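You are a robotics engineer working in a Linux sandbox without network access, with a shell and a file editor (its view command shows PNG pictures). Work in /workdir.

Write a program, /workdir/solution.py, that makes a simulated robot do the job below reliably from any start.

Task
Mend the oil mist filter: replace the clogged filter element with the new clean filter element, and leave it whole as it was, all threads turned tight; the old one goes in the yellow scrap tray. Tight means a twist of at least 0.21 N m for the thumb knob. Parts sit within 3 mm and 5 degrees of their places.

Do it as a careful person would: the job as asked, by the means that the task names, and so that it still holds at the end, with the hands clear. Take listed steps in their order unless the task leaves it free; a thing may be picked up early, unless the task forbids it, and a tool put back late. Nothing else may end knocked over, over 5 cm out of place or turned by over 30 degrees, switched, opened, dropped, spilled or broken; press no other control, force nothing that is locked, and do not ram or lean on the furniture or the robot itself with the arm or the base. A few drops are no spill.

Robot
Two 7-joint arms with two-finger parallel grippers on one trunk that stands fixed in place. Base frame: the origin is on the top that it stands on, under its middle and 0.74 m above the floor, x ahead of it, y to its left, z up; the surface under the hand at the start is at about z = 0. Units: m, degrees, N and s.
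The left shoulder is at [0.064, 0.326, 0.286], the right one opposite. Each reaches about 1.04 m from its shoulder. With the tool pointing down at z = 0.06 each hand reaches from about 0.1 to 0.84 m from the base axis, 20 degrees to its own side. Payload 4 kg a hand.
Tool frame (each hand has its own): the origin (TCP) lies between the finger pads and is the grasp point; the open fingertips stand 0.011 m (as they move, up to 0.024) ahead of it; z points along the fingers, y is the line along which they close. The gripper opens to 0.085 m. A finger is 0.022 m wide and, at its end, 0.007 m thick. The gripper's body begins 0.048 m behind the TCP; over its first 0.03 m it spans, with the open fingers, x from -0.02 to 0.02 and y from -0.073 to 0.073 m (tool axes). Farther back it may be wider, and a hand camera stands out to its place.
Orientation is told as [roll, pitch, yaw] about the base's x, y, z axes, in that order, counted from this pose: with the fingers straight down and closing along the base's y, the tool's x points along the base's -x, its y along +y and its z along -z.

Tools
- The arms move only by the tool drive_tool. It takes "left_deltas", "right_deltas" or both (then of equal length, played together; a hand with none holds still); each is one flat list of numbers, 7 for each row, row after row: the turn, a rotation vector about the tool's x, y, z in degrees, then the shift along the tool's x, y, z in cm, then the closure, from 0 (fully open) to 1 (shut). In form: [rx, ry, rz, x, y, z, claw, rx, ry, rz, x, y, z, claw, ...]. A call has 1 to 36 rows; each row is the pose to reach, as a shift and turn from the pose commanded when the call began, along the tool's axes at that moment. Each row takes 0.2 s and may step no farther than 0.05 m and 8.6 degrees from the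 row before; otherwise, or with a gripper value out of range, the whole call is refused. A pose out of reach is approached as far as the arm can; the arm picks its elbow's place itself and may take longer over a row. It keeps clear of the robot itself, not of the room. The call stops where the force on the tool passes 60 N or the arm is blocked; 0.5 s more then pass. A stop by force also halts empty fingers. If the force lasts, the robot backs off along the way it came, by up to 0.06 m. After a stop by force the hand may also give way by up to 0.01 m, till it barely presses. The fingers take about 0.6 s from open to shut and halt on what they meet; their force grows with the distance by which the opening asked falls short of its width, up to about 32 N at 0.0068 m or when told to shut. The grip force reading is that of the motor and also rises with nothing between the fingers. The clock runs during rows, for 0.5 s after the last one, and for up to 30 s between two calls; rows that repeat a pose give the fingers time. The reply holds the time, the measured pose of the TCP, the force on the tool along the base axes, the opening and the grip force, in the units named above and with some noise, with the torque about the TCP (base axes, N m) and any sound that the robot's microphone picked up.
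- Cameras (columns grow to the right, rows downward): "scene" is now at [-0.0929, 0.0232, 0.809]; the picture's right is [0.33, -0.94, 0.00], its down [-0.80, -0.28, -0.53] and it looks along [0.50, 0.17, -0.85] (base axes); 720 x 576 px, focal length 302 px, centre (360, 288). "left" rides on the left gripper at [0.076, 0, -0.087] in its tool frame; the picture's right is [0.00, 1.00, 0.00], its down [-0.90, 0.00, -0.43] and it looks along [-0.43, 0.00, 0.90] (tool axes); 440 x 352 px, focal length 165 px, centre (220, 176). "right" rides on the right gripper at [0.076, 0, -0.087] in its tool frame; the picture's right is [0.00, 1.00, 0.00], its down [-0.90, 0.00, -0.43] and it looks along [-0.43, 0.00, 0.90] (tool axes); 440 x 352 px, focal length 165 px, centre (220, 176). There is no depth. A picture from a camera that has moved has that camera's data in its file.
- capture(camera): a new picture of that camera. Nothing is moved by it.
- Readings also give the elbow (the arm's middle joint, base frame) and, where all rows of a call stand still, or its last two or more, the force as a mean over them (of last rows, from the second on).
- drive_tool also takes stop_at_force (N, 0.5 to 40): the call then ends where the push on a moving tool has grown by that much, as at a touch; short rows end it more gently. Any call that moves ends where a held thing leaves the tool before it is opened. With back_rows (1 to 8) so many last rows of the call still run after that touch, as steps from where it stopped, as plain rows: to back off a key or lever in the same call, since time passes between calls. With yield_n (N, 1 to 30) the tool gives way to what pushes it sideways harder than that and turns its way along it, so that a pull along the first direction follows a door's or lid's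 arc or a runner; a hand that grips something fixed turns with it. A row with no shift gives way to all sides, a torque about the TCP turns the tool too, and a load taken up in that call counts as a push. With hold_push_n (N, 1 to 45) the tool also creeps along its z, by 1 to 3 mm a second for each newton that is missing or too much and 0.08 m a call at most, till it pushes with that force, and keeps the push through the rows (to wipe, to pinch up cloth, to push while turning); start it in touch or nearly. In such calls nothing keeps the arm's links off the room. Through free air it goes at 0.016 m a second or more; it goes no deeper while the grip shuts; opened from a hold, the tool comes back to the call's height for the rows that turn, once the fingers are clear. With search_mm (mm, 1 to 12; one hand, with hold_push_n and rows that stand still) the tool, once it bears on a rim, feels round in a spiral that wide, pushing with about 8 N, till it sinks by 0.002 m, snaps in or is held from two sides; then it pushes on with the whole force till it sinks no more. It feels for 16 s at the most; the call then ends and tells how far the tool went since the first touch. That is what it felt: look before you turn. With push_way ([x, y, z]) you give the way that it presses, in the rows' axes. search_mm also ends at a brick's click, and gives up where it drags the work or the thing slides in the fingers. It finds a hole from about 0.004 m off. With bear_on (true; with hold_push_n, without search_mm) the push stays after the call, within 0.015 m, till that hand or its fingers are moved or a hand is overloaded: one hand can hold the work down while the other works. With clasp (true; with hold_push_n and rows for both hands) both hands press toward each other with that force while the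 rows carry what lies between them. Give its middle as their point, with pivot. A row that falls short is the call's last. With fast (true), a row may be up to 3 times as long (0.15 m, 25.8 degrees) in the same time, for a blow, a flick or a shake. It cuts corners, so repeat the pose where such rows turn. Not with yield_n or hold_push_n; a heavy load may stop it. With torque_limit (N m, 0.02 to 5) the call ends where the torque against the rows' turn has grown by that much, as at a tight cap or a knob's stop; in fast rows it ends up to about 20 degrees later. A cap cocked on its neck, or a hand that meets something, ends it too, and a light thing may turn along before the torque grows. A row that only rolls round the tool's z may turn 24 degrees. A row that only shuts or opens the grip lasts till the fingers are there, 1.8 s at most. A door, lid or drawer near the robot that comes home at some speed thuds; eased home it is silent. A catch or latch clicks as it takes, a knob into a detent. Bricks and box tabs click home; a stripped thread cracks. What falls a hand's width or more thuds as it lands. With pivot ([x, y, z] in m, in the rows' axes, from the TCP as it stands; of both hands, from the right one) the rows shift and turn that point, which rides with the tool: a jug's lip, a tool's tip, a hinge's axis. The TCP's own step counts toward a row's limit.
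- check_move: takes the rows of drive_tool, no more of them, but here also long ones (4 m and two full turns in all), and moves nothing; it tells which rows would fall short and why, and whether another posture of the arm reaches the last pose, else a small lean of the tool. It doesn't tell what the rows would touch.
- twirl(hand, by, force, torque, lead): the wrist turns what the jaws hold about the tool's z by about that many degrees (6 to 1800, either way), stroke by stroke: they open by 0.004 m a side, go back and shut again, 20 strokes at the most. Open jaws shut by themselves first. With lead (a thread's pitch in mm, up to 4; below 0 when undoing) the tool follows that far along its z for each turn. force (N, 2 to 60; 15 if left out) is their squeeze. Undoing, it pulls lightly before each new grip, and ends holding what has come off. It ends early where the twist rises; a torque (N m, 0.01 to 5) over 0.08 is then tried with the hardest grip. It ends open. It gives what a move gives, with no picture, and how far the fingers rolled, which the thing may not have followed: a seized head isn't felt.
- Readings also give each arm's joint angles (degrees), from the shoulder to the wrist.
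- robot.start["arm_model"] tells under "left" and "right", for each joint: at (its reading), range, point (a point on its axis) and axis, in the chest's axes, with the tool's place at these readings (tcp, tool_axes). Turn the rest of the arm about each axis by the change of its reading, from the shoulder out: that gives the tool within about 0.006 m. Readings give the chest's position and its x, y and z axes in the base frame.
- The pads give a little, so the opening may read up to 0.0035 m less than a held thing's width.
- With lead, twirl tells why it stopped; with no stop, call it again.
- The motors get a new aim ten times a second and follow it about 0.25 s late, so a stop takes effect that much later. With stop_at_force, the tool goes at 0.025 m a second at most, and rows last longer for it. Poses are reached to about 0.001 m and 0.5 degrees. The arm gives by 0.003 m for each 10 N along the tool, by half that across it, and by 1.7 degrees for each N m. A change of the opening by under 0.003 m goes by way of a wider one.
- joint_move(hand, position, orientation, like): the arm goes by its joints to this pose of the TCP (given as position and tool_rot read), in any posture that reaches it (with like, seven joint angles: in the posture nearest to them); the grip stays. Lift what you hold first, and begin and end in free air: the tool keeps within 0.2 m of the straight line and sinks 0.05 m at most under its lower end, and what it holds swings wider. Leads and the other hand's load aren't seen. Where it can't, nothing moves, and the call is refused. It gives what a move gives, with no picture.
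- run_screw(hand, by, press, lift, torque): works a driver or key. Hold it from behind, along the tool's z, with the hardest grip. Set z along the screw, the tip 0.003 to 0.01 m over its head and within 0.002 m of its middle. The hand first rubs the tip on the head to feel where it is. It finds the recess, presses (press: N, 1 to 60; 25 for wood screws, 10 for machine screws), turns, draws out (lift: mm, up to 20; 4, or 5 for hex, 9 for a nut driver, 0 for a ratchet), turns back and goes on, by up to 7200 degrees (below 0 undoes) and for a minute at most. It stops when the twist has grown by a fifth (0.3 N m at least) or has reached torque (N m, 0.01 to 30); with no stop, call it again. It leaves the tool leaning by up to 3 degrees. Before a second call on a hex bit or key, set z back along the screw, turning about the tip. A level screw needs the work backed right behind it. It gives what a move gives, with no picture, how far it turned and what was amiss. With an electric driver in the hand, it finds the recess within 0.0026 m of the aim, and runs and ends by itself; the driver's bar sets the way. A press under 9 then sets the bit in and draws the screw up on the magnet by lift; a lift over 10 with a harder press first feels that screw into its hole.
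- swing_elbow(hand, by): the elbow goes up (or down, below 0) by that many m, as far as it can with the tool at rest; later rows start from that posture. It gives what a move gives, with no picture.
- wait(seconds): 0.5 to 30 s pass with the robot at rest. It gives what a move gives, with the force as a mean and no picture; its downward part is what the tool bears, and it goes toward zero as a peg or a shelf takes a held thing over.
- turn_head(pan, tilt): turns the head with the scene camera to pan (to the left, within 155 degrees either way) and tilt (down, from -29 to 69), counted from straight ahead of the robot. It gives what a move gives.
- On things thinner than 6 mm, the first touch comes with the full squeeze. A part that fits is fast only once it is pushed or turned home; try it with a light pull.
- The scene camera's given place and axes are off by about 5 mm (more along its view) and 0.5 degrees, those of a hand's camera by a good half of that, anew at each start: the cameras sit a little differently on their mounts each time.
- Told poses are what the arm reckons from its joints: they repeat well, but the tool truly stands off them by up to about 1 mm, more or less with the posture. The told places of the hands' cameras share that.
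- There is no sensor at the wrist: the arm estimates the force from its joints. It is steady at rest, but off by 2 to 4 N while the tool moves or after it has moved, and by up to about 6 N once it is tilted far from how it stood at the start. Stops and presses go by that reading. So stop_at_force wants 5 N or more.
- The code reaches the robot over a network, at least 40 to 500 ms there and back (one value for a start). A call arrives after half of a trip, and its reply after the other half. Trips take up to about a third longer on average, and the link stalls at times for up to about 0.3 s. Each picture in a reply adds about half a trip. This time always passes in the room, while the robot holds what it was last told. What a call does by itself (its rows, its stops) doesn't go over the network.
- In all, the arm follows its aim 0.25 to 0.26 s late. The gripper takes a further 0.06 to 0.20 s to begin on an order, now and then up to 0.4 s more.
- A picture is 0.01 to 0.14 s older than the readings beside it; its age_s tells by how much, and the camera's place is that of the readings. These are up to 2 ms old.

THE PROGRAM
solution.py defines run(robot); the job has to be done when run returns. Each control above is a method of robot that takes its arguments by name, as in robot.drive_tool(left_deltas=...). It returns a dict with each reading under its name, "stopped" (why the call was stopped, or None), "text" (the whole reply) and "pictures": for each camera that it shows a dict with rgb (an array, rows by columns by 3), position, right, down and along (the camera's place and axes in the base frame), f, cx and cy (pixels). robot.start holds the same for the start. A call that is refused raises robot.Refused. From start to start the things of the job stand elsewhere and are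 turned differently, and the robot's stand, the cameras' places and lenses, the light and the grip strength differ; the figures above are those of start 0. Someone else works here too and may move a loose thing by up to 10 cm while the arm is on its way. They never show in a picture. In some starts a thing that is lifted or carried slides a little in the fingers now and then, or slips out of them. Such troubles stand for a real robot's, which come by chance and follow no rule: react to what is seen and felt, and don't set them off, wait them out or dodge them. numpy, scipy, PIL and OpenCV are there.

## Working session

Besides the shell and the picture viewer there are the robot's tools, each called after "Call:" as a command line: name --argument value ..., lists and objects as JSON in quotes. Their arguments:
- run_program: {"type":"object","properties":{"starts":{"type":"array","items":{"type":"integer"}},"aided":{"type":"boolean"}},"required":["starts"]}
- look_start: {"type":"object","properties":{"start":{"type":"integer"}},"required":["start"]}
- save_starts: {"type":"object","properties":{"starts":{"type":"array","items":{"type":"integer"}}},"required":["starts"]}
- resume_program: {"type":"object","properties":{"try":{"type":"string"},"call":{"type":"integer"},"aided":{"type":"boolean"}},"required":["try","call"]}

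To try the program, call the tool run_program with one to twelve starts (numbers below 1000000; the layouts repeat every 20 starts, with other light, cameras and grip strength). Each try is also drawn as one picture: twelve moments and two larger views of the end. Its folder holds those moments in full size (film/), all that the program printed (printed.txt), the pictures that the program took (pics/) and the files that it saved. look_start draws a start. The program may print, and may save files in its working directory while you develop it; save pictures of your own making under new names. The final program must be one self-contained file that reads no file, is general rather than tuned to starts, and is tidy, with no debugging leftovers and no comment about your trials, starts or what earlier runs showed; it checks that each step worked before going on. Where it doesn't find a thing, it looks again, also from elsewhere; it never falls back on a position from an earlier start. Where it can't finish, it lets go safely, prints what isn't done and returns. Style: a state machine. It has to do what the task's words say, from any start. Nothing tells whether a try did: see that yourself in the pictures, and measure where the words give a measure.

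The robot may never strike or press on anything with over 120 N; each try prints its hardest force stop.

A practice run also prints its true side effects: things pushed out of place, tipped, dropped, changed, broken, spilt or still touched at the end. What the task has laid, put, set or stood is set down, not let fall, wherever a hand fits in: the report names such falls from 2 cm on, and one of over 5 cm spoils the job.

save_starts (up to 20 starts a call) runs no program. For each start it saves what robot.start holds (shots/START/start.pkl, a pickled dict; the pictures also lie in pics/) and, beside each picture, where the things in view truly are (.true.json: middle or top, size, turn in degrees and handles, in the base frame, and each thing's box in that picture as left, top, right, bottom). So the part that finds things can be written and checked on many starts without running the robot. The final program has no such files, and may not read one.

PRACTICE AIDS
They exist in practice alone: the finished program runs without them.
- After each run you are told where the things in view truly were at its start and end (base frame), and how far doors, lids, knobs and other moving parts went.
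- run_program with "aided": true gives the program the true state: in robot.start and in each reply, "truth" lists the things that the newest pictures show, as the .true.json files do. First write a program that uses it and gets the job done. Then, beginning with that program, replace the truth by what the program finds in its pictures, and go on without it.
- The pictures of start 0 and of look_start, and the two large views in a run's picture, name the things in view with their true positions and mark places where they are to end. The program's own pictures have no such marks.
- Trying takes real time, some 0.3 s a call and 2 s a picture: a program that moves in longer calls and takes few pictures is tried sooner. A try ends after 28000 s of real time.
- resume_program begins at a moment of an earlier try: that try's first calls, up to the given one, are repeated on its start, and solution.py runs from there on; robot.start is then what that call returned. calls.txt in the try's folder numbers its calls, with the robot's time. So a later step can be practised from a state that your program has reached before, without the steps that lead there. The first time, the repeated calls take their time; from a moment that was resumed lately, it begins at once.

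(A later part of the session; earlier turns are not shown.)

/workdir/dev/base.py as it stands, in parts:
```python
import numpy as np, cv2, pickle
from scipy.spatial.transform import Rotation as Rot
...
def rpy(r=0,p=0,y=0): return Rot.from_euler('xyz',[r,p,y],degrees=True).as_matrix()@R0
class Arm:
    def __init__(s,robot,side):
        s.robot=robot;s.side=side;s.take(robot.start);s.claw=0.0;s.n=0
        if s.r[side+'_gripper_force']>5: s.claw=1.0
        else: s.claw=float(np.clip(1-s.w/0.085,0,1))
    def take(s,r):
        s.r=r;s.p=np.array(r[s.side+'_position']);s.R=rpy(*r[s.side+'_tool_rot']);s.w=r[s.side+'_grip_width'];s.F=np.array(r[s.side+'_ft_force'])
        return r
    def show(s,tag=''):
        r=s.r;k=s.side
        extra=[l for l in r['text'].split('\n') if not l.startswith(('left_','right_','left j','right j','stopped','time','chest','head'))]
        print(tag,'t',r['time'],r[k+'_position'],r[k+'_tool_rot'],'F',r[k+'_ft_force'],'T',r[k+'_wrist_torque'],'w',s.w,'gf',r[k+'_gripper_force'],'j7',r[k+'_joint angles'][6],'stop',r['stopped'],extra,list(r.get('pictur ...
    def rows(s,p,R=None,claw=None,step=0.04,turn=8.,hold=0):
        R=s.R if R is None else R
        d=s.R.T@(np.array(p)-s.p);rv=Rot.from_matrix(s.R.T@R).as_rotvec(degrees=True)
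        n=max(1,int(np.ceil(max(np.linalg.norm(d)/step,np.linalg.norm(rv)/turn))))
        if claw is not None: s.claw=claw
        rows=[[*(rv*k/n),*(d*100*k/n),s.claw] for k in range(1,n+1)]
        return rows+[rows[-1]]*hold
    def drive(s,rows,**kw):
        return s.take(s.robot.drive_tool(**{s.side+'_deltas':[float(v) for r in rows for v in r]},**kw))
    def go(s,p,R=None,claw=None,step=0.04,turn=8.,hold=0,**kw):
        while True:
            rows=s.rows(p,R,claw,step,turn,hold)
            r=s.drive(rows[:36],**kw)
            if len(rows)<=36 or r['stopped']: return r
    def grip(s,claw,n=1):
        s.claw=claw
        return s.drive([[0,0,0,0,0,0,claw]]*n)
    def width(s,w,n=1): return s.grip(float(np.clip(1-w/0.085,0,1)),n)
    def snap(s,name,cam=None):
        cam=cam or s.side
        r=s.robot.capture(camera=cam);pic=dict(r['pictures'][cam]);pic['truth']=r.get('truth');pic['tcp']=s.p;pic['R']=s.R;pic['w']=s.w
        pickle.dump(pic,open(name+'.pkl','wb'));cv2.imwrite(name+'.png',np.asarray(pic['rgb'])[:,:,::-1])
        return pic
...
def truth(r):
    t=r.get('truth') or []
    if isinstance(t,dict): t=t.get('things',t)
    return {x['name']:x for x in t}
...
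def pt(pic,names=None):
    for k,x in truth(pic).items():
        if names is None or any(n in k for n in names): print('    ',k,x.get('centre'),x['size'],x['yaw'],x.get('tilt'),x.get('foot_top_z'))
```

```bash
cd /workdir; python3 - <<'E'
s=open('dev/base.py').read()
s=s.replace("s.take(robot.start);s.claw=0.0","s.take(robot.start);s.cp=s.p.copy();s.cR=s.R.copy();s.claw=0.0")
s=s.replace("""        R=s.R if R is None else R
        d=s.R.T@(np.array(p)-s.p);rv=Rot.from_matrix(s.R.T@R)""","""        R=s.cR if R is None else R
        d=s.cR.T@(np.array(p)-s.cp);rv=Rot.from_matrix(s.cR.T@R)""")
s=s.replace("""        return s.take(s.robot.drive_tool(**{s.side+'_deltas':[float(v) for r in rows for v in r]},**kw))""","""        r=s.take(s.robot.drive_tool(**{s.side+'_deltas':[float(v) for r in rows for v in r]},**kw))
        s.cp=s.cp+s.cR@np.array(rows[-1][3:6])/100;s.cR=s.cR@Rot.from_rotvec(rows[-1][:3],degrees=True).as_matrix()
        if r['stopped'] or 'hold_push_n' in kw or 'yield_n' in kw or np.linalg.norm(s.cp-s.p)>0.005: s.sync()
        return r
    def sync(s): s.cp=s.p.copy();s.cR=s.R.copy()""")
s=s.replace("print(tag,'t',r['time'],","print(tag,'rt',round(time.time()-T0),'t',r['time'],'err',np.round((s.p-s.cp)*1000,1),")
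s=s.replace("import numpy as np, cv2, pickle","import numpy as np, cv2, pickle, time\nT0=time.time()")
s=s.replace("'j7',r[k+'_joint angles'][6],'stop',r['stopped'],extra,list(r.get('pictures',{})))","'j',[round(a) for a in r[k+'_joint angles']],r['stopped'] or '',extra or '')")
open('dev/base.py','w').write(s)
E
cat > dev/e3.py <<'E'
def run(robot):
    print(time.ctime())
    L=Arm(robot,'left');Rr=Arm(robot,'right')
    c=np.array(truth(robot.start)['filter stand']['centre']);c[2]=0
    Rr.go([0.40,-0.35,0.3])
    L.go(c+[0,0,0.22],rpy(),claw=0.4);L.show()
    for k in range(3): L.go(L.cp);L.show('still')
    L.take(robot.wait(seconds=1));L.show('wait')
    for d in ([0.0003,0,0],[0.0003,0,0],[0.0003,0,0],[-0.0003,0,0],[-0.0003,0,0],[-0.0003,0,0],[0,0,-0.002],[0,0,-0.002],[0,0,-0.01],[0,0,-0.01]):
        L.go(L.cp+d);L.show(str(d))
    # wind the wrist up
    a=165-L.r['left_joint angles'][6]
    def roll(a,dz=0,**kw):
        n=int(np.ceil(abs(a)/20))
        L.drive([[0,0,a*k/n,0,0,dz*100*k/n,L.claw] for k in range(1,n+1)],**kw)
    roll(a);L.show('wound')
    L.go(c+[0,0,0.163],step=0.02);L.show()
    for k in range(8):
        L.grip(1);L.show('grip')
        try: roll(-320,-320/360*0.001)
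        except robot.Refused as e:
            print(e);roll(-320)
        L.show('undo');pt(L.snap(f'knob{k}'),['knob','stand'])
        if k>=5:
            p=L.cp.copy();L.go(p+[0,0,0.003],hold=2);L.show('pull')
            if L.F[2]>-4: break
            L.go(p)
        L.width(0.042);roll(320);L.show('back')
    L.go(L.cp+[0,0,0.02],step=0.005,stop_at_force=8);L.show('lift');pt(L.snap(f'knob9'),['knob','stand','hood'])
    print(time.ctime())
E
cat dev/base.py dev/e3.py > solution.py
```

```text
(no output)
```

Call:
run_program --starts '[0,3,5]' --aided true

```text
start 0: the program ran to its end; ended at 121 s after 56 calls; force stops 0; side effects: mf knob is still touched; picture: runs/005_start0/film.png
truly, at the start (base frame, m): filter stand middle [0.258, 0.086, 0.073], turned -46.0 degrees; clean filter element middle [0.408, 0.378, 0.028], turned -168.0 degrees; filter housing middle [0.258, 0.086, 0.078], turned -46.0 degrees; charcoal disc middle [0.258, 0.086, 0.124], turned -46.0 degrees; vent hood middle [0.258, 0.086, 0.131], turned -46.0 degrees; thumb knob middle [0.258, 0.086, 0.146], turned -46.0 degrees; scrap tray top [0.361, -0.146, 0.004], turned -103.0 degrees; yellow scrap tray middle [0.361, -0.146, 0.015], turned -103.0 degrees; filter leaflet middle [0.594, 0.138, 0.133], turned -96.0 degrees; spares board middle [0.309, 0.406, 0.008], turned -56.0 degrees
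truly, at the end (base frame, m): filter stand middle [0.258, 0.086, 0.073], turned -46.0 degrees; clean filter element middle [0.408, 0.378, 0.028], turned -168.0 degrees; filter housing middle [0.258, 0.086, 0.078], turned -46.0 degrees; vent hood middle [0.258, 0.086, 0.131], turned -46.0 degrees; thumb knob middle [0.258, 0.086, 0.175], turned 36.0 degrees; scrap tray top [0.361, -0.146, 0.004], turned -103.0 degrees; yellow scrap tray middle [0.361, -0.146, 0.015], turned -103.0 degrees; filter leaflet middle [0.594, 0.138, 0.133], turned -96.0 degrees; spares board middle [0.309, 0.406, 0.008], turned -56.0 degrees
19.4] F [-3.5, -0.1, 0.4] T [0.08, -0.08, 0.06] w 0.0316 gf 32.1 j [175, -24, 112, 124, 29, 51, -141]  
     filter stand [0.258, 0.086, 0.073] [0.13, 0.13, 0.145] -46.0 0 [0.0, 0.145]
     thumb knob [0.258, 0.086, 0.151] [0.032, 0.032, 0.019] 115.0 0 [0.141, 0.16]
back rt 155 t 93.8 err [ 0.3 -0.3 -0.2] [0.2583, 0.0857, 0.1672] [0.0, 0.0, -79.8] F [-0.7, 0.7, -0.9] T [-0.07, -0.01, 0.1] w 0.0423 gf 0.1 j [175, -62, 74, 124, 58, 87, 138]  
grip rt 158 t 95.0 err [-0.1 -0.6 -0.1] [0.2579, 0.0854, 0.1673] [-0.1, 0.0, -79.7] F [-2.3, -0.2, -0.8] T [-0.07, 0.04, 0.07] w 0.0307 gf 31.7 j [175, -62, 74, 124, 58, 87, 138]  
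undo rt 174 t 100.9 err [-0.7 -0.3 -0.5] [0.2573, 0.0857, 0.1678] [0.0, -0.2, -119.2] F [-2.9, 0.4, 0.8] T [-0.03, 0.08, 0.0] w 0.0307 gf 31.9 j [175, -23, 112, 124, 28, 50, -141]  
     filter stand [0.258, 0.086, 0.073] [0.13, 0.13, 0.145] -46.0 0 [0.0, 0.145]
     thumb knob [0.258, 0.086, 0.152] [0.032, 0.032, 0.019] 76.0 0 [0.142, 0.161]
pull rt 179 t 102.4 err [-0.6 -0.3 -3.4] [0.2574, 0.0857, 0.1679] [0.0, -0.3, -119.1] F [-2.5, -0.9, -8.0] T [-0.16, 0.03, 0.02] w 0.0307 gf 32.1 j [175, -24, 112, 124, 28, 50, -141]  
back rt 190 t 110.2 err [ 0.2 -0.2  0.3] [0.2582, 0.0858, 0.1686] [0.0, 0.0, -79.8] F [-1.9, 0.2, 0.1] T [-0.07, -0.15, 0.15] w 0.0423 gf 0.0 j [175, -62, 74, 124, 58, 87, 138]  
grip rt 193 t 111.4 err [-0.2 -0.3  0.2] [0.2578, 0.0857, 0.1685] [-0.1, 0.0, -79.7] F [-1.5, -0.1, 0.1] T [-0.16, 0.07, 0.03] w 0.0299 gf 32.2 j [175, -62, 74, 124, 58, 87, 138]  
undo rt 211 t 117.2 err [-0.5 -0.4  0.2] [0.2575, 0.0856, 0.1694] [0.1, -0.1, -119.5] F [-0.6, 0.4, -1.0] T [-0.26, 0.05, 0.16] w 0.0296 gf 32.0 j [175, -23, 112, 124, 28, 51, -140]  
     filter stand [0.258, 0.086, 0.073] [0.13, 0.13, 0.145] -46.0 0 [0.0, 0.145]
     thumb knob [0.258, 0.086, 0.152] [0.032, 0.032, 0.019] 36.0 0 [0.143, 0.162]
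pull rt 217 t 118.7 err [-0.5 -0.3 -0.4] [0.2575, 0.0857, 0.1718] [0.1, -0.1, -119.7] F [-0.5, -0.1, -0.3] T [-0.19, 0.01, 0.06] w 0.0296 gf 31.1 j [175, -23, 112, 123, 28, 51, -140]  
lift rt 220 t 120.2 err [ 0.  -0.1  0.7] [0.258, 0.0859, 0.1929] [0.1, -0.1, -119.7] F [-0.5, 0.1, 0.1] T [-0.1, 0.08, -0.13] w 0.0296 gf 31.8 j [171, -21, 108, 121, 24, 54, -137]  
     filter stand [0.258, 0.086, 0.073] [0.13, 0.13, 0.145] -46.0 0 [0.0, 0.145]
     vent hood [0.258, 0.086, 0.131] [0.058, 0.058, 0.011] -46.0 0 [0.126, 0.137]
     thumb knob [0.259, 0.086, 0.176] [0.032, 0.032, 0.019] 36.0 0 [0.166, 0.185]
Wed Dec 23 13:36:30 2026

start 3: the program ran to its end; ended at 120 s after 56 calls; force stops 0; side effects: mf knob is still touched; picture: runs/005_start3/film.png
truly, at the start (base frame, m): filter stand middle [0.239, 0.078, 0.073], turned -30.0 degrees; clean filter element middle [0.256, 0.322, 0.028], turned 55.0 degrees; filter housing middle [0.239, 0.078, 0.078], turned -30.0 degrees; vent hood middle [0.239, 0.078, 0.131], turned -30.0 degrees; thumb knob middle [0.239, 0.078, 0.146], turned -30.0 degrees; scrap tray top [0.205, -0.149, 0.004], turned -99.0 degrees; filter leaflet middle [0.503, 0.195, 0.133], turned -83.0 degrees; yellow scrap tray middle [0.205, -0.149, 0.015], turned -99.0 degrees; spares board middle [0.231, 0.453, 0.008], turned -74.0 degrees
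truly, at the end (base frame, m): filter stand middle [0.239, 0.078, 0.073], turned -30.0 degrees; filter housing middle [0.239, 0.078, 0.078], turned -30.0 degrees; vent hood middle [0.239, 0.078, 0.131], turned -30.0 degrees; thumb knob middle [0.239, 0.078, 0.176], turned 47.0 degrees; scrap tray top [0.205, -0.149, 0.004], turned -99.0 degrees; yellow scrap tray middle [0.205, -0.149, 0.015], turned -99.0 degrees; filter leaflet middle [0.503, 0.195, 0.133], turned -83.0 degrees; spares board middle [0.231, 0.453, 0.008], turned -74.0 degrees
 0.1675] [0.1, -0.2, -65.6] F [-1.2, 1.5, -0.7] T [0.08, -0.19, -0.11] w 0.0296 gf 38.7 j [116, 42, 97, 125, -46, 69, -111]  
     filter stand [0.239, 0.078, 0.073] [0.13, 0.13, 0.145] -30.0 0 [0.0, 0.145]
     thumb knob [0.239, 0.078, 0.151] [0.032, 0.032, 0.019] 138.0 0 [0.141, 0.16]
back rt 152 t 93.6 err [-0.1 -0.3  0.4] [0.2389, 0.0777, 0.1678] [-0.3, -0.2, -26.0] F [-0.2, 0.0, -0.8] T [0.06, -0.18, -0.18] w 0.0423 gf 0.1 j [-1, 49, -94, 122, 52, 72, 90]  
grip rt 155 t 95.0 err [0.7 0.1 0.6] [0.2397, 0.0781, 0.168] [0.0, -0.3, -25.6] F [0.9, 0.6, 0.2] T [0.35, -0.31, -0.18] w 0.0304 gf 39.0 j [-1, 48, -93, 121, 52, 72, 90]  
undo rt 170 t 100.0 err [0.4 0.  0.6] [0.2394, 0.078, 0.1689] [0.0, -0.2, -65.6] F [-1.8, 1.2, -0.8] T [-0.06, -0.34, -0.11] w 0.0296 gf 38.7 j [116, 42, 97, 125, -46, 69, -111]  
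     filter stand [0.239, 0.078, 0.073] [0.13, 0.13, 0.145] -30.0 0 [0.0, 0.145]
     thumb knob [0.239, 0.078, 0.152] [0.032, 0.032, 0.019] 92.0 0 [0.142, 0.161]
pull rt 175 t 102.1 err [ 0.4  0.  -2.4] [0.2394, 0.078, 0.1689] [0.0, -0.3, -65.8] F [-0.4, -0.7, -10.3] T [-0.06, -0.35, -0.11] w 0.0296 gf 38.5 j [116, 42, 97, 125, -45, 69, -111]  
back rt 185 t 109.3 err [-0.4 -0.4  0.2] [0.2386, 0.0776, 0.1685] [-0.2, -0.1, -26.1] F [-0.4, 0.4, -0.3] T [0.01, -0.13, -0.01] w 0.0416 gf 0.1 j [-1, 48, -93, 121, 52, 72, 91]  
grip rt 188 t 110.8 err [0.1 0.2 0.6] [0.2391, 0.0782, 0.1689] [0.2, -0.1, -25.8] F [1.0, 3.2, 0.8] T [-0.04, -0.27, 0.08] w 0.0304 gf 39.1 j [-1, 48, -93, 121, 52, 72, 91]  
undo rt 204 t 115.7 err [-0.1  0.2  0.4] [0.2389, 0.0782, 0.1696] [0.1, -0.1, -65.8] F [0.3, 0.7, 0.6] T [0.12, -0.1, 0.05] w 0.0296 gf 38.6 j [116, 42, 97, 124, -45, 69, -111]  
     filter stand [0.239, 0.078, 0.073] [0.13, 0.13, 0.145] -30.0 0 [0.0, 0.145]
     thumb knob [0.239, 0.078, 0.152] [0.032, 0.032, 0.019] 47.0 0 [0.143, 0.162]
pull rt 209 t 117.7 err [-0.1  0.2  0.2] [0.2389, 0.0782, 0.1724] [0.1, -0.1, -66.0] F [-0.2, -0.1, -1.5] T [0.03, -0.17, -0.08] w 0.0296 gf 38.7 j [116, 42, 97, 124, -45, 69, -111]  
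lift rt 212 t 119.4 err [0.  0.1 0.7] [0.239, 0.0781, 0.1929] [0.1, -0.1, -66.0] F [0.3, 0.5, -1.6] T [-0.19, -0.05, -0.04] w 0.0296 gf 38.9 j [118, 40, 100, 122, -42, 72, -113]  
     filter stand [0.239, 0.078, 0.073] [0.13, 0.13, 0.145] -30.0 0 [0.0, 0.145]
     vent hood [0.239, 0.078, 0.131] [0.058, 0.058, 0.011] -30.0 0 [0.126, 0.137]
     thumb knob [0.239, 0.078, 0.176] [0.032, 0.032, 0.019] 47.0 0 [0.166, 0.185]
Wed Dec 23 13:36:23 2026

start 5: the program ran to its end; ended at 110 s after 49 calls; force stops 0; side effects: none; picture: runs/005_start5/film.png
truly, at the start (base frame, m): filter stand middle [0.219, 0.067, 0.073], turned -64.0 degrees; clean filter element middle [0.325, 0.221, 0.028], turned -88.0 degrees; filter housing middle [0.219, 0.067, 0.078], turned -64.0 degrees; vent hood middle [0.219, 0.067, 0.131], turned -64.0 degrees; thumb knob middle [0.219, 0.067, 0.146], turned -64.0 degrees; scrap tray top [0.294, -0.164, 0.004], turned -104.0 degrees; filter leaflet middle [0.536, 0.126, 0.133], turned -86.0 degrees; spares board middle [0.305, 0.364, 0.008], turned -70.0 degrees; yellow scrap tray middle [0.294, -0.164, 0.015], turned -104.0 degrees
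truly, at the end (base frame, m): filter stand middle [0.219, 0.067, 0.073], turned -64.0 degrees; clean filter element middle [0.325, 0.221, 0.028], turned -88.0 degrees; filter housing middle [0.219, 0.067, 0.078], turned -64.0 degrees; vent hood middle [0.219, 0.067, 0.131], turned -64.0 degrees; thumb knob middle [0.219, 0.067, 0.146], turned -64.0 degrees; scrap tray top [0.294, -0.164, 0.004], turned -104.0 degrees; yellow scrap tray middle [0.294, -0.164, 0.015], turned -104.0 degrees; filter leaflet middle [0.536, 0.126, 0.133], turned -86.0 degrees; spares board middle [0.305, 0.364, 0.008], turned -70.0 degrees
9, 0.1832] [0.0, -0.7, -71.3] F [-0.2, -1.0, -0.5] T [0.22, 0.0, -0.18] w 0.0 gf 28.5 j [175, -40, 87, 124, 44, 66, 141]  
undo rt 59 t 75.8 err [ 0.4  0.3 -0.1] [0.2211, 0.0663, 0.1843] [0.4, -0.3, -111.2] F [-0.3, -0.9, -0.8] T [0.14, -0.09, -0.21] w 0.0 gf 27.9 j [176, -27, 99, 123, 33, 56, -164]  
     filter stand [0.219, 0.067, 0.073] [0.13, 0.13, 0.145] -64.0 0 [0.0, 0.145]
     thumb knob [0.219, 0.067, 0.146] [0.032, 0.032, 0.019] -64.0 0 [0.137, 0.156]
back rt 64 t 83.6 err [ 0.6 -0.  -0.3] [0.2213, 0.066, 0.1841] [-0.1, -0.5, -71.7] F [-1.2, -0.4, -1.5] T [0.08, -0.14, -0.1] w 0.0424 gf 0.0 j [175, -40, 87, 123, 45, 67, 141]  
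grip rt 65 t 84.9 err [ 0.3 -0.2 -0.4] [0.221, 0.0658, 0.184] [-0.1, -0.6, -71.2] F [-0.5, -0.5, -1.1] T [0.08, -0.06, -0.12] w 0.0 gf 22.1 j [175, -40, 87, 123, 45, 67, 141]  
undo rt 69 t 91.1 err [ 0.1 -0.1 -0. ] [0.2208, 0.0659, 0.1852] [0.3, -0.3, -111.0] F [-0.5, 0.6, -0.8] T [0.03, -0.01, -0.1] w 0.0 gf 22.1 j [176, -26, 100, 123, 32, 56, -163]  
     filter stand [0.219, 0.067, 0.073] [0.13, 0.13, 0.145] -64.0 0 [0.0, 0.145]
     thumb knob [0.219, 0.067, 0.146] [0.032, 0.032, 0.019] -64.0 0 [0.137, 0.156]
back rt 74 t 99.2 err [ 0.6  0.4 -0.1] [0.2213, 0.0664, 0.1851] [-0.2, -0.5, -71.3] F [-0.8, -0.9, -0.4] T [0.11, -0.08, -0.22] w 0.0416 gf 0.2 j [175, -41, 86, 123, 45, 67, 141]  
grip rt 76 t 100.5 err [ 0.5  0.3 -0.2] [0.2212, 0.0663, 0.185] [-0.2, -0.5, -71.2] F [-1.2, -0.8, -0.4] T [0.1, -0.11, -0.23] w 0.0 gf 31.7 j [175, -41, 86, 123, 45, 67, 140]  
undo rt 81 t 106.7 err [0.  0.2 0.1] [0.2207, 0.0662, 0.1862] [0.4, -0.3, -111.3] F [-0.7, -0.8, -1.5] T [0.13, -0.15, -0.16] w 0.0 gf 31.4 j [176, -26, 100, 123, 31, 56, -162]  
     filter stand [0.219, 0.067, 0.073] [0.13, 0.13, 0.145] -64.0 0 [0.0, 0.145]
     thumb knob [0.219, 0.067, 0.146] [0.032, 0.032, 0.019] -64.0 0 [0.137, 0.156]
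pull rt 82 t 108.3 err [-0.1  0.3 -0.4] [0.2206, 0.0663, 0.1887] [0.3, -0.2, -111.5] F [-0.3, -1.0, -1.2] T [0.15, -0.08, -0.22] w 0.0 gf 31.4 j [175, -26, 100, 123, 31, 56, -161]  
lift rt 84 t 109.7 err [-0.5  0.6 -0.1] [0.2202, 0.0666, 0.209] [0.4, -0.2, -111.5] F [-0.7, -0.6, -1.9] T [0.15, -0.1, -0.18] w 0.0 gf 31.7 j [172, -24, 96, 121, 28, 60, -159]  
     filter stand [0.219, 0.067, 0.073] [0.13, 0.13, 0.145] -64.0 0 [0.0, 0.145]
     vent hood [0.219, 0.067, 0.131] [0.058, 0.058, 0.011] -64.0 0 [0.126, 0.137]
     thumb knob [0.219, 0.067, 0.146] [0.032, 0.032, 0.019] -64.0 0 [0.137, 0.156]
Wed Dec 23 13:34:16 2026
```

```bash
cd /workdir; ls runs; cat runs/005_start0/printed.txt; for d in runs/00[5-7]*; do head -1 $d/printed.txt; tail -1 $d/printed.txt; done
```

```text
002_start0
003_start0
004_start0
005_start0
005_start3
005_start5
Wed Dec 23 13:32:50 2026
 rt 3 t 4.0 err [-0.1  0.1 -0.1] [0.2579, 0.0861, 0.2199] [0.3, -0.1, 0.1] F [-1.0, 1.2, 0.2] T [-0.09, 0.16, 0.15] w 0.0513 gf 0.1 j [165, -32, 88, 118, 35, 68, 87]  
still rt 3 t 4.9 err [-0.3  0.   0. ] [0.2577, 0.086, 0.22] [0.0, 0.1, 0.0] F [0.0, 0.7, -0.8] T [-0.02, 0.23, 0.1] w 0.0513 gf 0.1 j [164, -33, 87, 118, 35, 68, 88]  
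still rt 4 t 5.8 err [-0.2  0.   0. ] [0.2578, 0.086, 0.22] [0.0, 0.1, 0.0] F [-0.2, 0.6, -0.8] T [-0.03, 0.22, 0.09] w 0.0513 gf 0.0 j [164, -33, 87, 118, 35, 68, 88]  
still rt 5 t 6.6 err [-0.2  0.   0. ] [0.2578, 0.086, 0.22] [0.0, 0.0, 0.0] F [0.1, 0.8, -0.6] T [-0.05, 0.26, 0.08] w 0.0513 gf 0.0 j [164, -33, 87, 118, 35, 68, 88]  
wait rt 6 t 8.3 err [-0.2  0.   0. ] [0.2578, 0.086, 0.22] [0.0, 0.0, 0.0] F [0.1, 0.5, -1.1] T [-0.01, 0.27, 0.07] w 0.0513 gf 0.1 j [164, -33, 87, 118, 35, 68, 88]  
[0.0003, 0, 0] rt 6 t 9.2 err [-0.5  0.   0. ] [0.2578, 0.086, 0.22] [0.0, 0.0, 0.0] F [0.3, 0.5, -0.8] T [-0.01, 0.27, 0.04] w 0.0513 gf 0.1 j [164, -33, 87, 118, 35, 68, 88]  
[0.0003, 0, 0] rt 7 t 10.1 err [ 0.6 -0.6  0.1] [0.2592, 0.0854, 0.2201] [0.0, 0.1, 0.1] F [-1.1, 0.2, -0.3] T [-0.02, 0.15, 0.07] w 0.0513 gf 0.1 j [164, -33, 88, 118, 36, 68, 88]  
[0.0003, 0, 0] rt 7 t 11.0 err [-0.2 -0.3  0.1] [0.2587, 0.0857, 0.2201] [0.0, 0.0, 0.0] F [-0.8, 0.8, -0.5] T [-0.05, 0.2, 0.16] w 0.0513 gf 0.1 j [164, -33, 88, 118, 36, 68, 88]  
[-0.0003, 0, 0] rt 8 t 11.8 err [ 0.1 -0.3  0.1] [0.2587, 0.0857, 0.2201] [0.0, 0.0, 0.0] F [-1.1, 0.7, -0.5] T [-0.05, 0.15, 0.17] w 0.0513 gf 0.1 j [164, -33, 88, 118, 36, 68, 88]  
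[-0.0003, 0, 0] rt 9 t 12.7 err [ 0.4 -0.3  0.1] [0.2587, 0.0857, 0.2201] [0.0, 0.1, 0.0] F [-0.8, 0.6, -0.7] T [-0.05, 0.18, 0.16] w 0.0513 gf 0.0 j [164, -33, 88, 118, 36, 68, 88]  
[-0.0003, 0, 0] rt 10 t 13.6 err [-0.3 -0.6  0.1] [0.2577, 0.0854, 0.2201] [0.0, 0.0, 0.0] F [-0.3, -0.1, -0.2] T [0.07, 0.19, 0.22] w 0.0513 gf 0.1 j [165, -33, 88, 118, 35, 68, 88]  
[0, 0, -0.002] rt 10 t 14.5 err [-0.3 -0.3 -0.2] [0.2577, 0.0857, 0.2178] [0.0, 0.1, 0.0] F [0.5, 0.5, 0.2] T [-0.1, 0.28, 0.23] w 0.0513 gf 0.1 j [165, -33, 88, 118, 36, 68, 87]  
[0, 0, -0.002] rt 11 t 15.3 err [-0.3 -0.5 -0.1] [0.2577, 0.0855, 0.2159] [0.0, 0.1, 0.0] F [-0.3, 0.6, -0.2] T [-0.13, 0.15, 0.15] w 0.0513 gf 0.1 j [165, -33, 88, 118, 36, 67, 87]  
[0, 0, -0.01] rt 11 t 16.2 err [-0.3 -0.2 -0.3] [0.2577, 0.0858, 0.2057] [0.0, 0.1, 0.0] F [-1.4, 0.8, 0.2] T [-0.21, -0.04, 0.16] w 0.0513 gf 0.2 j [166, -33, 90, 120, 37, 66, 86]  
[0, 0, -0.01] rt 12 t 17.1 err [-0.2 -0.2  0. ] [0.2578, 0.0858, 0.196] [0.0, 0.1, 0.0] F [-0.8, 0.1, 0.9] T [0.04, 0.02, 0.14] w 0.0513 gf 0.1 j [167, -34, 91, 121, 38, 64, 85]  
wound rt 14 t 18.9 err [ 0.  -0.3  0.1] [0.258, 0.0857, 0.1961] [-0.2, -0.3, -79.9] F [0.0, 1.3, -0.4] T [-0.32, 0.07, 0.13] w 0.0513 gf 0.1 j [172, -55, 74, 121, 52, 84, 144]  
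 rt 15 t 20.0 err [ 0.2  0.1 -0.3] [0.2582, 0.0861, 0.1627] [-0.1, -0.2, -79.7] F [-1.5, 0.1, -0.4] T [-0.16, -0.1, 0.1] w 0.0513 gf 0.2 j [174, -57, 78, 124, 57, 80, 141]  
grip rt 17 t 21.7 err [-0.3  0.1 -0. ] [0.2577, 0.0861, 0.163] [-0.2, -0.2, -79.7] F [-2.9, -0.1, -0.3] T [-0.15, 0.04, 0.02] w 0.0313 gf 32.1 j [174, -57, 78, 124, 57, 80, 141]  
undo rt 37 t 27.6 err [-0.6  0.  -0.2] [0.2574, 0.086, 0.1637] [0.1, -0.2, -119.5] F [-2.0, 3.7, 1.1] T [-0.13, 0.01, 0.05] w 0.0313 gf 32.2 j [175, -25, 111, 124, 30, 50, -143]  
     filter stand [0.258, 0.086, 0.073] [0.13, 0.13, 0.145] -46.0 0 [0.0, 0.145]
     thumb knob [0.258, 0.086, 0.147] [0.032, 0.032, 0.019] -87.0 0 [0.138, 0.157]
back rt 47 t 35.3 err [-0.2 -0.6 -0.3] [0.2578, 0.0854, 0.1636] [-0.1, -0.1, -79.6] F [-1.1, 0.5, 0.3] T [-0.15, 0.01, -0.01] w 0.042 gf 0.0 j [175, -62, 74, 124, 58, 86, 138]  
grip rt 52 t 36.9 err [-0.4 -0.8 -0.2] [0.2576, 0.0852, 0.1637] [-0.1, -0.2, -79.6] F [-1.6, -3.2, 0.4] T [-0.02, -0.1, -0.03] w 0.0316 gf 32.0 j [175, -62, 74, 124, 59, 86, 137]  
undo rt 70 t 42.6 err [-0.9 -0.7 -0.5] [0.2571, 0.0853, 0.1643] [0.1, -0.3, -119.3] F [-3.3, 0.4, 0.2] T [-0.25, -0.03, 0.03] w 0.0316 gf 31.5 j [175, -24, 111, 124, 30, 50, -143]  
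     filter stand [0.258, 0.086, 0.073] [0.13, 0.13, 0.145] -46.0 0 [0.0, 0.145]
     thumb knob [0.258, 0.086, 0.148] [0.032, 0.032, 0.019] -126.0 0 [0.139, 0.158]
back rt 77 t 49.8 err [ 0.1 -0.4 -0.3] [0.2581, 0.0856, 0.1645] [-0.1, 0.0, -79.6] F [-0.9, 0.8, -0.1] T [-0.13, -0.01, 0.08] w 0.0423 gf 0.1 j [175, -62, 74, 124, 58, 86, 138]  
grip rt 80 t 51.0 err [-0.1 -0.5 -0.3] [0.2579, 0.0855, 0.1645] [0.0, 0.0, -79.5] F [-0.8, -0.6, -0.2] T [0.02, 0.0, 0.04] w 0.0319 gf 31.8 j [175, -62, 74, 124, 58, 86, 137]  
undo rt 101 t 56.8 err [-0.8 -0.5 -0.4] [0.2572, 0.0855, 0.1653] [0.1, -0.2, -119.3] F [-4.6, 0.1, 0.6] T [-0.19, -0.2, 0.07] w 0.0319 gf 31.7 j [175, -24, 112, 124, 30, 50, -142]  
     filter stand [0.258, 0.086, 0.073] [0.13, 0.13, 0.145] -46.0 0 [0.0, 0.145]
     thumb knob [0.258, 0.086, 0.149] [0.032, 0.032, 0.019] -166.0 0 [0.139, 0.159]
back rt 107 t 63.9 err [ 0.9 -0.5 -0.3] [0.2589, 0.0855, 0.1654] [-0.2, -0.1, -79.8] F [-1.0, 0.1, 0.1] T [-0.17, -0.2, -0.03] w 0.0423 gf 0.2 j [175, -62, 74, 124, 58, 86, 138]  
grip rt 109 t 65.7 err [-0.4 -0.8 -0.3] [0.2576, 0.0852, 0.1654] [-0.2, -0.1, -79.6] F [0.1, 0.6, 0.9] T [-0.16, 0.03, 0.03] w 0.0319 gf 31.0 j [175, -62, 74, 124, 58, 86, 138]  
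undo rt 122 t 71.5 err [-0.9 -0.5 -0.2] [0.2571, 0.0855, 0.1664] [0.0, -0.2, -119.5] F [-3.9, -0.1, -0.6] T [-0.09, -0.19, -0.04] w 0.0319 gf 31.9 j [175, -24, 112, 124, 29, 51, -142]  
     filter stand [0.258, 0.086, 0.073] [0.13, 0.13, 0.145] -46.0 0 [0.0, 0.145]
     thumb knob [0.258, 0.086, 0.15] [0.032, 0.032, 0.019] 154.0 0 [0.14, 0.159]
back rt 129 t 79.1 err [ 0.   0.  -0.3] [0.258, 0.086, 0.1663] [-0.2, 0.0, -79.7] F [-0.3, 1.0, -0.4] T [-0.22, -0.06, 0.09] w 0.0415 gf 0.0 j [175, -62, 74, 124, 58, 87, 138]  
grip rt 131 t 80.6 err [-0.5 -0.1 -0.1] [0.2575, 0.0859, 0.1665] [-0.2, 0.0, -79.6] F [-1.7, -0.5, 0.1] T [-0.07, 0.05, 0.01] w 0.0316 gf 31.9 j [175, -62, 74, 124, 58, 87, 138]  
undo rt 148 t 86.6 err [-0.6 -0.1  0.1] [0.2574, 0.0859, 0.1675] [-0.2, -0.2, -119.4] F [-3.5, -0.1, 0.4] T [0.08, -0.08, 0.06] w 0.0316 gf 32.1 j [175, -24, 112, 124, 29, 51, -141]  
     filter stand [0.258, 0.086, 0.073] [0.13, 0.13, 0.145] -46.0 0 [0.0, 0.145]
     thumb knob [0.258, 0.086, 0.151] [0.032, 0.032, 0.019] 115.0 0 [0.141, 0.16]
back rt 155 t 93.8 err [ 0.3 -0.3 -0.2] [0.2583, 0.0857, 0.1672] [0.0, 0.0, -79.8] F [-0.7, 0.7, -0.9] T [-0.07, -0.01, 0.1] w 0.0423 gf 0.1 j [175, -62, 74, 124, 58, 87, 138]  
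grip rt 158 t 95.0 err [-0.1 -0.6 -0.1] [0.2579, 0.0854, 0.1673] [-0.1, 0.0, -79.7] F [-2.3, -0.2, -0.8] T [-0.07, 0.04, 0.07] w 0.0307 gf 31.7 j [175, -62, 74, 124, 58, 87, 138]  
undo rt 174 t 100.9 err [-0.7 -0.3 -0.5] [0.2573, 0.0857, 0.1678] [0.0, -0.2, -119.2] F [-2.9, 0.4, 0.8] T [-0.03, 0.08, 0.0] w 0.0307 gf 31.9 j [175, -23, 112, 124, 28, 50, -141]  
     filter stand [0.258, 0.086, 0.073] [0.13, 0.13, 0.145] -46.0 0 [0.0, 0.145]
     thumb knob [0.258, 0.086, 0.152] [0.032, 0.032, 0.019] 76.0 0 [0.142, 0.161]
pull rt 179 t 102.4 err [-0.6 -0.3 -3.4] [0.2574, 0.0857, 0.1679] [0.0, -0.3, -119.1] F [-2.5, -0.9, -8.0] T [-0.16, 0.03, 0.02] w 0.0307 gf 32.1 j [175, -24, 112, 124, 28, 50, -141]  
back rt 190 t 110.2 err [ 0.2 -0.2  0.3] [0.2582, 0.0858, 0.1686] [0.0, 0.0, -79.8] F [-1.9, 0.2, 0.1] T [-0.07, -0.15, 0.15] w 0.0423 gf 0.0 j [175, -62, 74, 124, 58, 87, 138]  
grip rt 193 t 111.4 err [-0.2 -0.3  0.2] [0.2578, 0.0857, 0.1685] [-0.1, 0.0, -79.7] F [-1.5, -0.1, 0.1] T [-0.16, 0.07, 0.03] w 0.0299 gf 32.2 j [175, -62, 74, 124, 58, 87, 138]  
undo rt 211 t 117.2 err [-0.5 -0.4  0.2] [0.2575, 0.0856, 0.1694] [0.1, -0.1, -119.5] F [-0.6, 0.4, -1.0] T [-0.26, 0.05, 0.16] w 0.0296 gf 32.0 j [175, -23, 112, 124, 28, 51, -140]  
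     filter stand [0.258, 0.086, 0.073] [0.13, 0.13, 0.145] -46.0 0 [0.0, 0.145]
     thumb knob [0.258, 0.086, 0.152] [0.032, 0.032, 0.019] 36.0 0 [0.143, 0.162]
pull rt 217 t 118.7 err [-0.5 -0.3 -0.4] [0.2575, 0.0857, 0.1718] [0.1, -0.1, -119.7] F [-0.5, -0.1, -0.3] T [-0.19, 0.01, 0.06] w 0.0296 gf 31.1 j [175, -23, 112, 123, 28, 51, -140]  
lift rt 220 t 120.2 err [ 0.  -0.1  0.7] [0.258, 0.0859, 0.1929] [0.1, -0.1, -119.7] F [-0.5, 0.1, 0.1] T [-0.1, 0.08, -0.13] w 0.0296 gf 31.8 j [171, -21, 108, 121, 24, 54, -137]  
     filter stand [0.258, 0.086, 0.073] [0.13, 0.13, 0.145] -46.0 0 [0.0, 0.145]
     vent hood [0.258, 0.086, 0.131] [0.058, 0.058, 0.011] -46.0 0 [0.126, 0.137]
     thumb knob [0.259, 0.086, 0.176] [0.032, 0.032, 0.019] 36.0 0 [0.166, 0.185]
Wed Dec 23 13:36:30 2026
Wed Dec 23 13:32:50 2026
Wed Dec 23 13:36:30 2026
Wed Dec 23 13:32:51 2026
Wed Dec 23 13:36:23 2026
Wed Dec 23 13:32:52 2026
Wed Dec 23 13:34:16 2026
```

```bash
cd /workdir; sed -n '2p;15,21p' runs/005_start5/printed.txt | cut -c1-600;  sed -n '2p;17,20p' runs/005_start3/printed.txt | cut -c1-400; python3 -c "
import pickle,json
for s in range(20):
    d=pickle.load(open(f'shots/{s}/start.pkl','rb'))
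    print(s,d['left_joint angles'],d['right_joint angles'])"
```

```text
 rt 3 t 5.0 err [-0.7  0.1 -0.1] [0.2183, 0.0671, 0.2199] [0.1, 0.0, -0.1] F [-0.1, -0.1, -0.7] T [0.07, 0.03, -0.14] w 0.0511 gf 0.0 j [172, -16, 103, 119, 18, 59, 102]  
[0, 0, -0.01] rt 13 t 17.4 err [0. 0. 0.] [0.219, 0.067, 0.206] [0.1, 0.1, -0.1] F [-0.2, -1.0, -0.6] T [0.2, -0.1, -0.05] w 0.0511 gf 0.1 j [175, -18, 105, 121, 21, 56, 99]  
[0, 0, -0.01] rt 13 t 18.4 err [-0.1 -0.1  0. ] [0.2189, 0.0669, 0.196] [0.0, 0.1, 0.0] F [-0.2, -1.0, -0.8] T [0.18, -0.03, -0.04] w 0.0511 gf 0.0 j [175, -22, 103, 122, 26, 56, 94]  
wound rt 14 t 20.0 err [ 0.4 -0.4  0. ] [0.2194, 0.0666, 0.196] [0.0, 0.1, -71.7] F [-1.1, -1.5, 0.2] T [0.28, -0.17, -0.05] w 0.0511 gf 0.1 j [175, -41, 84, 122, 44, 70, 140]  
 rt 15 t 21.2 err [0. 0. 0.] [0.2207, 0.066, 0.1808] [-0.1, -0.3, -71.4] F [0.6, -0.8, -1.6] T [0.15, 0.06, -0.03] w 0.0511 gf 0.0 j [176, -32, 95, 123, 38, 60, 150]  ['left hand out of reach, approached as far as the arm can: row 2 (row 2: joint 1 at its end (1 is at the shoulder); short by 0.017 m and 1.0 degrees)']
grip rt 16 t 22.7 err [ 0.   0.1 -0.1] [0.2207, 0.0661, 0.1807] [-0.1, -0.3, -71.4] F [0.6, -0.9, -1.4] T [0.16, 0.06, -0.06] w 0.0 gf 32.7 j [176, -32, 95, 124, 38, 59, 150]  
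undo rt 22 t 29.2 err [ 0.2  0.6 -0.3] [0.2209, 0.0666, 0.1814] [0.3, -0.3, -111.1] F [0.0, -0.5, -0.8] T [0.17, 0.02, -0.16] w 0.0 gf 32.0 j [176, -30, 97, 124, 36, 58, -167]  
     filter stand [0.219, 0.067, 0.073] [0.13, 0.13, 0.145] -64.0 0 [0.0, 0.145]
 rt 3 t 5.3 err [-0.2  0.2 -0.7] [0.2388, 0.0782, 0.2193] [0.1, 0.0, 0.1] F [-1.4, -0.8, 0.0] T [0.11, -0.25, -0.02] w 0.0512 gf 0.1 j [99, 8, 50, 118, -7, 57, 135]  
wound rt 14 t 22.2 err [-0.4  0.  -0.1] [0.2386, 0.078, 0.1959] [0.0, 0.0, -26.2] F [-1.8, 1.5, -0.9] T [-0.11, -0.35, 0.02] w 0.0512 gf 0.0 j [82, 9, 31, 121, -6, 52, 159]  
 rt 15 t 23.5 err [ 0.6 -0.3 -0.1] [0.2396, 0.0777, 0.1629] [0.1, 0.1, -25.9] F [-0.6, -1.0, 0.9] T [0.2, -0.27, -0.1] w 0.0512 gf 0.0 j [80, 13, 30, 124, -9, 45, 162]  
grip rt 18 t 25.4 err [0.6 0.3 0.6] [0.2396, 0.0783, 0.1636] [0.1, 0.0, -25.8] F [1.7, 0.3, -0.5] T [0.17, -0.28, -0.17] w 0.032 gf 38.7 j [80, 13, 30, 124, -9, 45, 162]  
undo rt 38 t 31.4 err [ 0.5 -0.3  0.2] [0.2395, 0.0777, 0.1641] [-0.2, 0.0, -65.6] F [1.0, 0.3, -1.2] T [-0.14, -0.13, -0.03] w 0.032 gf 38.2 j [115, 42, 96, 125, -46, 69, -110]  
0 [131.3, -43.2, 69.7, 102.3, 40.0, 94.4, 115.5] [2.9, 21.6, -35.4, 87.5, 12.7, 75.0, 140.4]
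1 [112.8, -40.2, 77.7, 104.0, 39.3, 86.9, 138.8] [50.3, 24.0, 2.6, 79.1, -1.1, 76.9, 132.4]
2 [33.0, 25.9, 69.8, 82.0, -24.2, 88.5, -144.6] [36.5, 17.7, -8.1, 88.9, 2.5, 73.7, 135.1]
3 [93.5, -9.8, 60.8, 114.3, 9.0, 70.7, 143.8] [29.0, 13.6, -13.6, 87.5, 3.0, 79.2, 137.3]
4 [113.3, -32.5, 81.6, 96.1, 32.1, 89.3, 146.4] [79.1, 21.9, 53.6, 77.6, -17.5, 88.9, 152.9]
5 [121.3, -33.0, 90.9, 99.8, 33.1, 81.2, 143.8] [12.3, 24.3, -29.0, 82.3, 11.9, 76.6, 138.1]
6 [-12.3, 22.3, 33.4, 75.8, -12.0, 85.5, -135.4] [47.5, 21.8, -0.2, 71.4, -0.1, 86.6, 132.3]
7 [-10.2, 15.2, 28.9, 88.0, -7.4, 78.7, -140.3] [50.3, 24.0, 2.6, 79.2, -1.1, 76.8, 132.4]
8 [-2.9, 6.6, 25.3, 94.5, -2.9, 79.5, -151.3] [50.4, 24.6, 2.0, 78.3, -0.9, 77.2, 131.6]
9 [-3.2, 18.1, -36.6, 92.1, 11.2, 73.5, 144.7] [-25.0, 37.0, -87.6, 86.3, 37.0, 91.5, 119.1]
10 [-11.0, 2.3, 19.3, 93.5, -0.8, 84.4, -149.6] [50.4, 26.3, -0.3, 75.5, 0.1, 78.1, 129.3]
11 [78.2, -19.8, 54.5, 99.9, 16.0, 91.9, 155.1] [44.2, 20.7, -1.9, 84.2, 0.7, 75.1, 133.9]
12 [-85.2, 5.4, -31.1, 88.6, 2.7, 86.7, -126.0] [39.7, 18.8, -5.4, 87.2, 1.8, 74.1, 134.7]
13 [-83.8, -17.5, -57.5, 91.1, -14.9, 98.1, -154.7] [44.8, 21.3, -1.6, 83.4, 0.6, 75.3, 133.6]
14 [18.4, 14.2, 50.7, 98.2, -11.5, 72.8, -145.1] [49.7, 25.1, 0.3, 77.5, -0.2, 77.4, 130.6]
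15 [-39.6, 30.5, -75.4, 86.2, 29.5, 86.0, 144.1] [0.3, 20.4, -36.5, 89.2, 12.5, 74.4, 141.6]
16 [-4.9, 17.8, 34.9, 84.4, -10.2, 81.1, -139.8] [50.3, 24.4, 2.1, 78.5, -0.8, 77.0, 131.8]
17 [1.9, 10.5, 32.6, 99.6, -5.9, 71.4, -148.0] [47.1, 21.5, 0.3, 78.8, -0.1, 79.7, 133.3]
18 [-10.5, 5.0, 21.8, 97.0, -1.9, 78.3, -147.4] [52.3, 25.2, 3.0, 65.2, -1.3, 89.6, 130.4]
19 [-21.9, 10.3, -43.3, 101.7, 7.4, 70.9, 156.5] [19.7, 24.6, -20.5, 80.1, 8.6, 76.8, 139.6]
```

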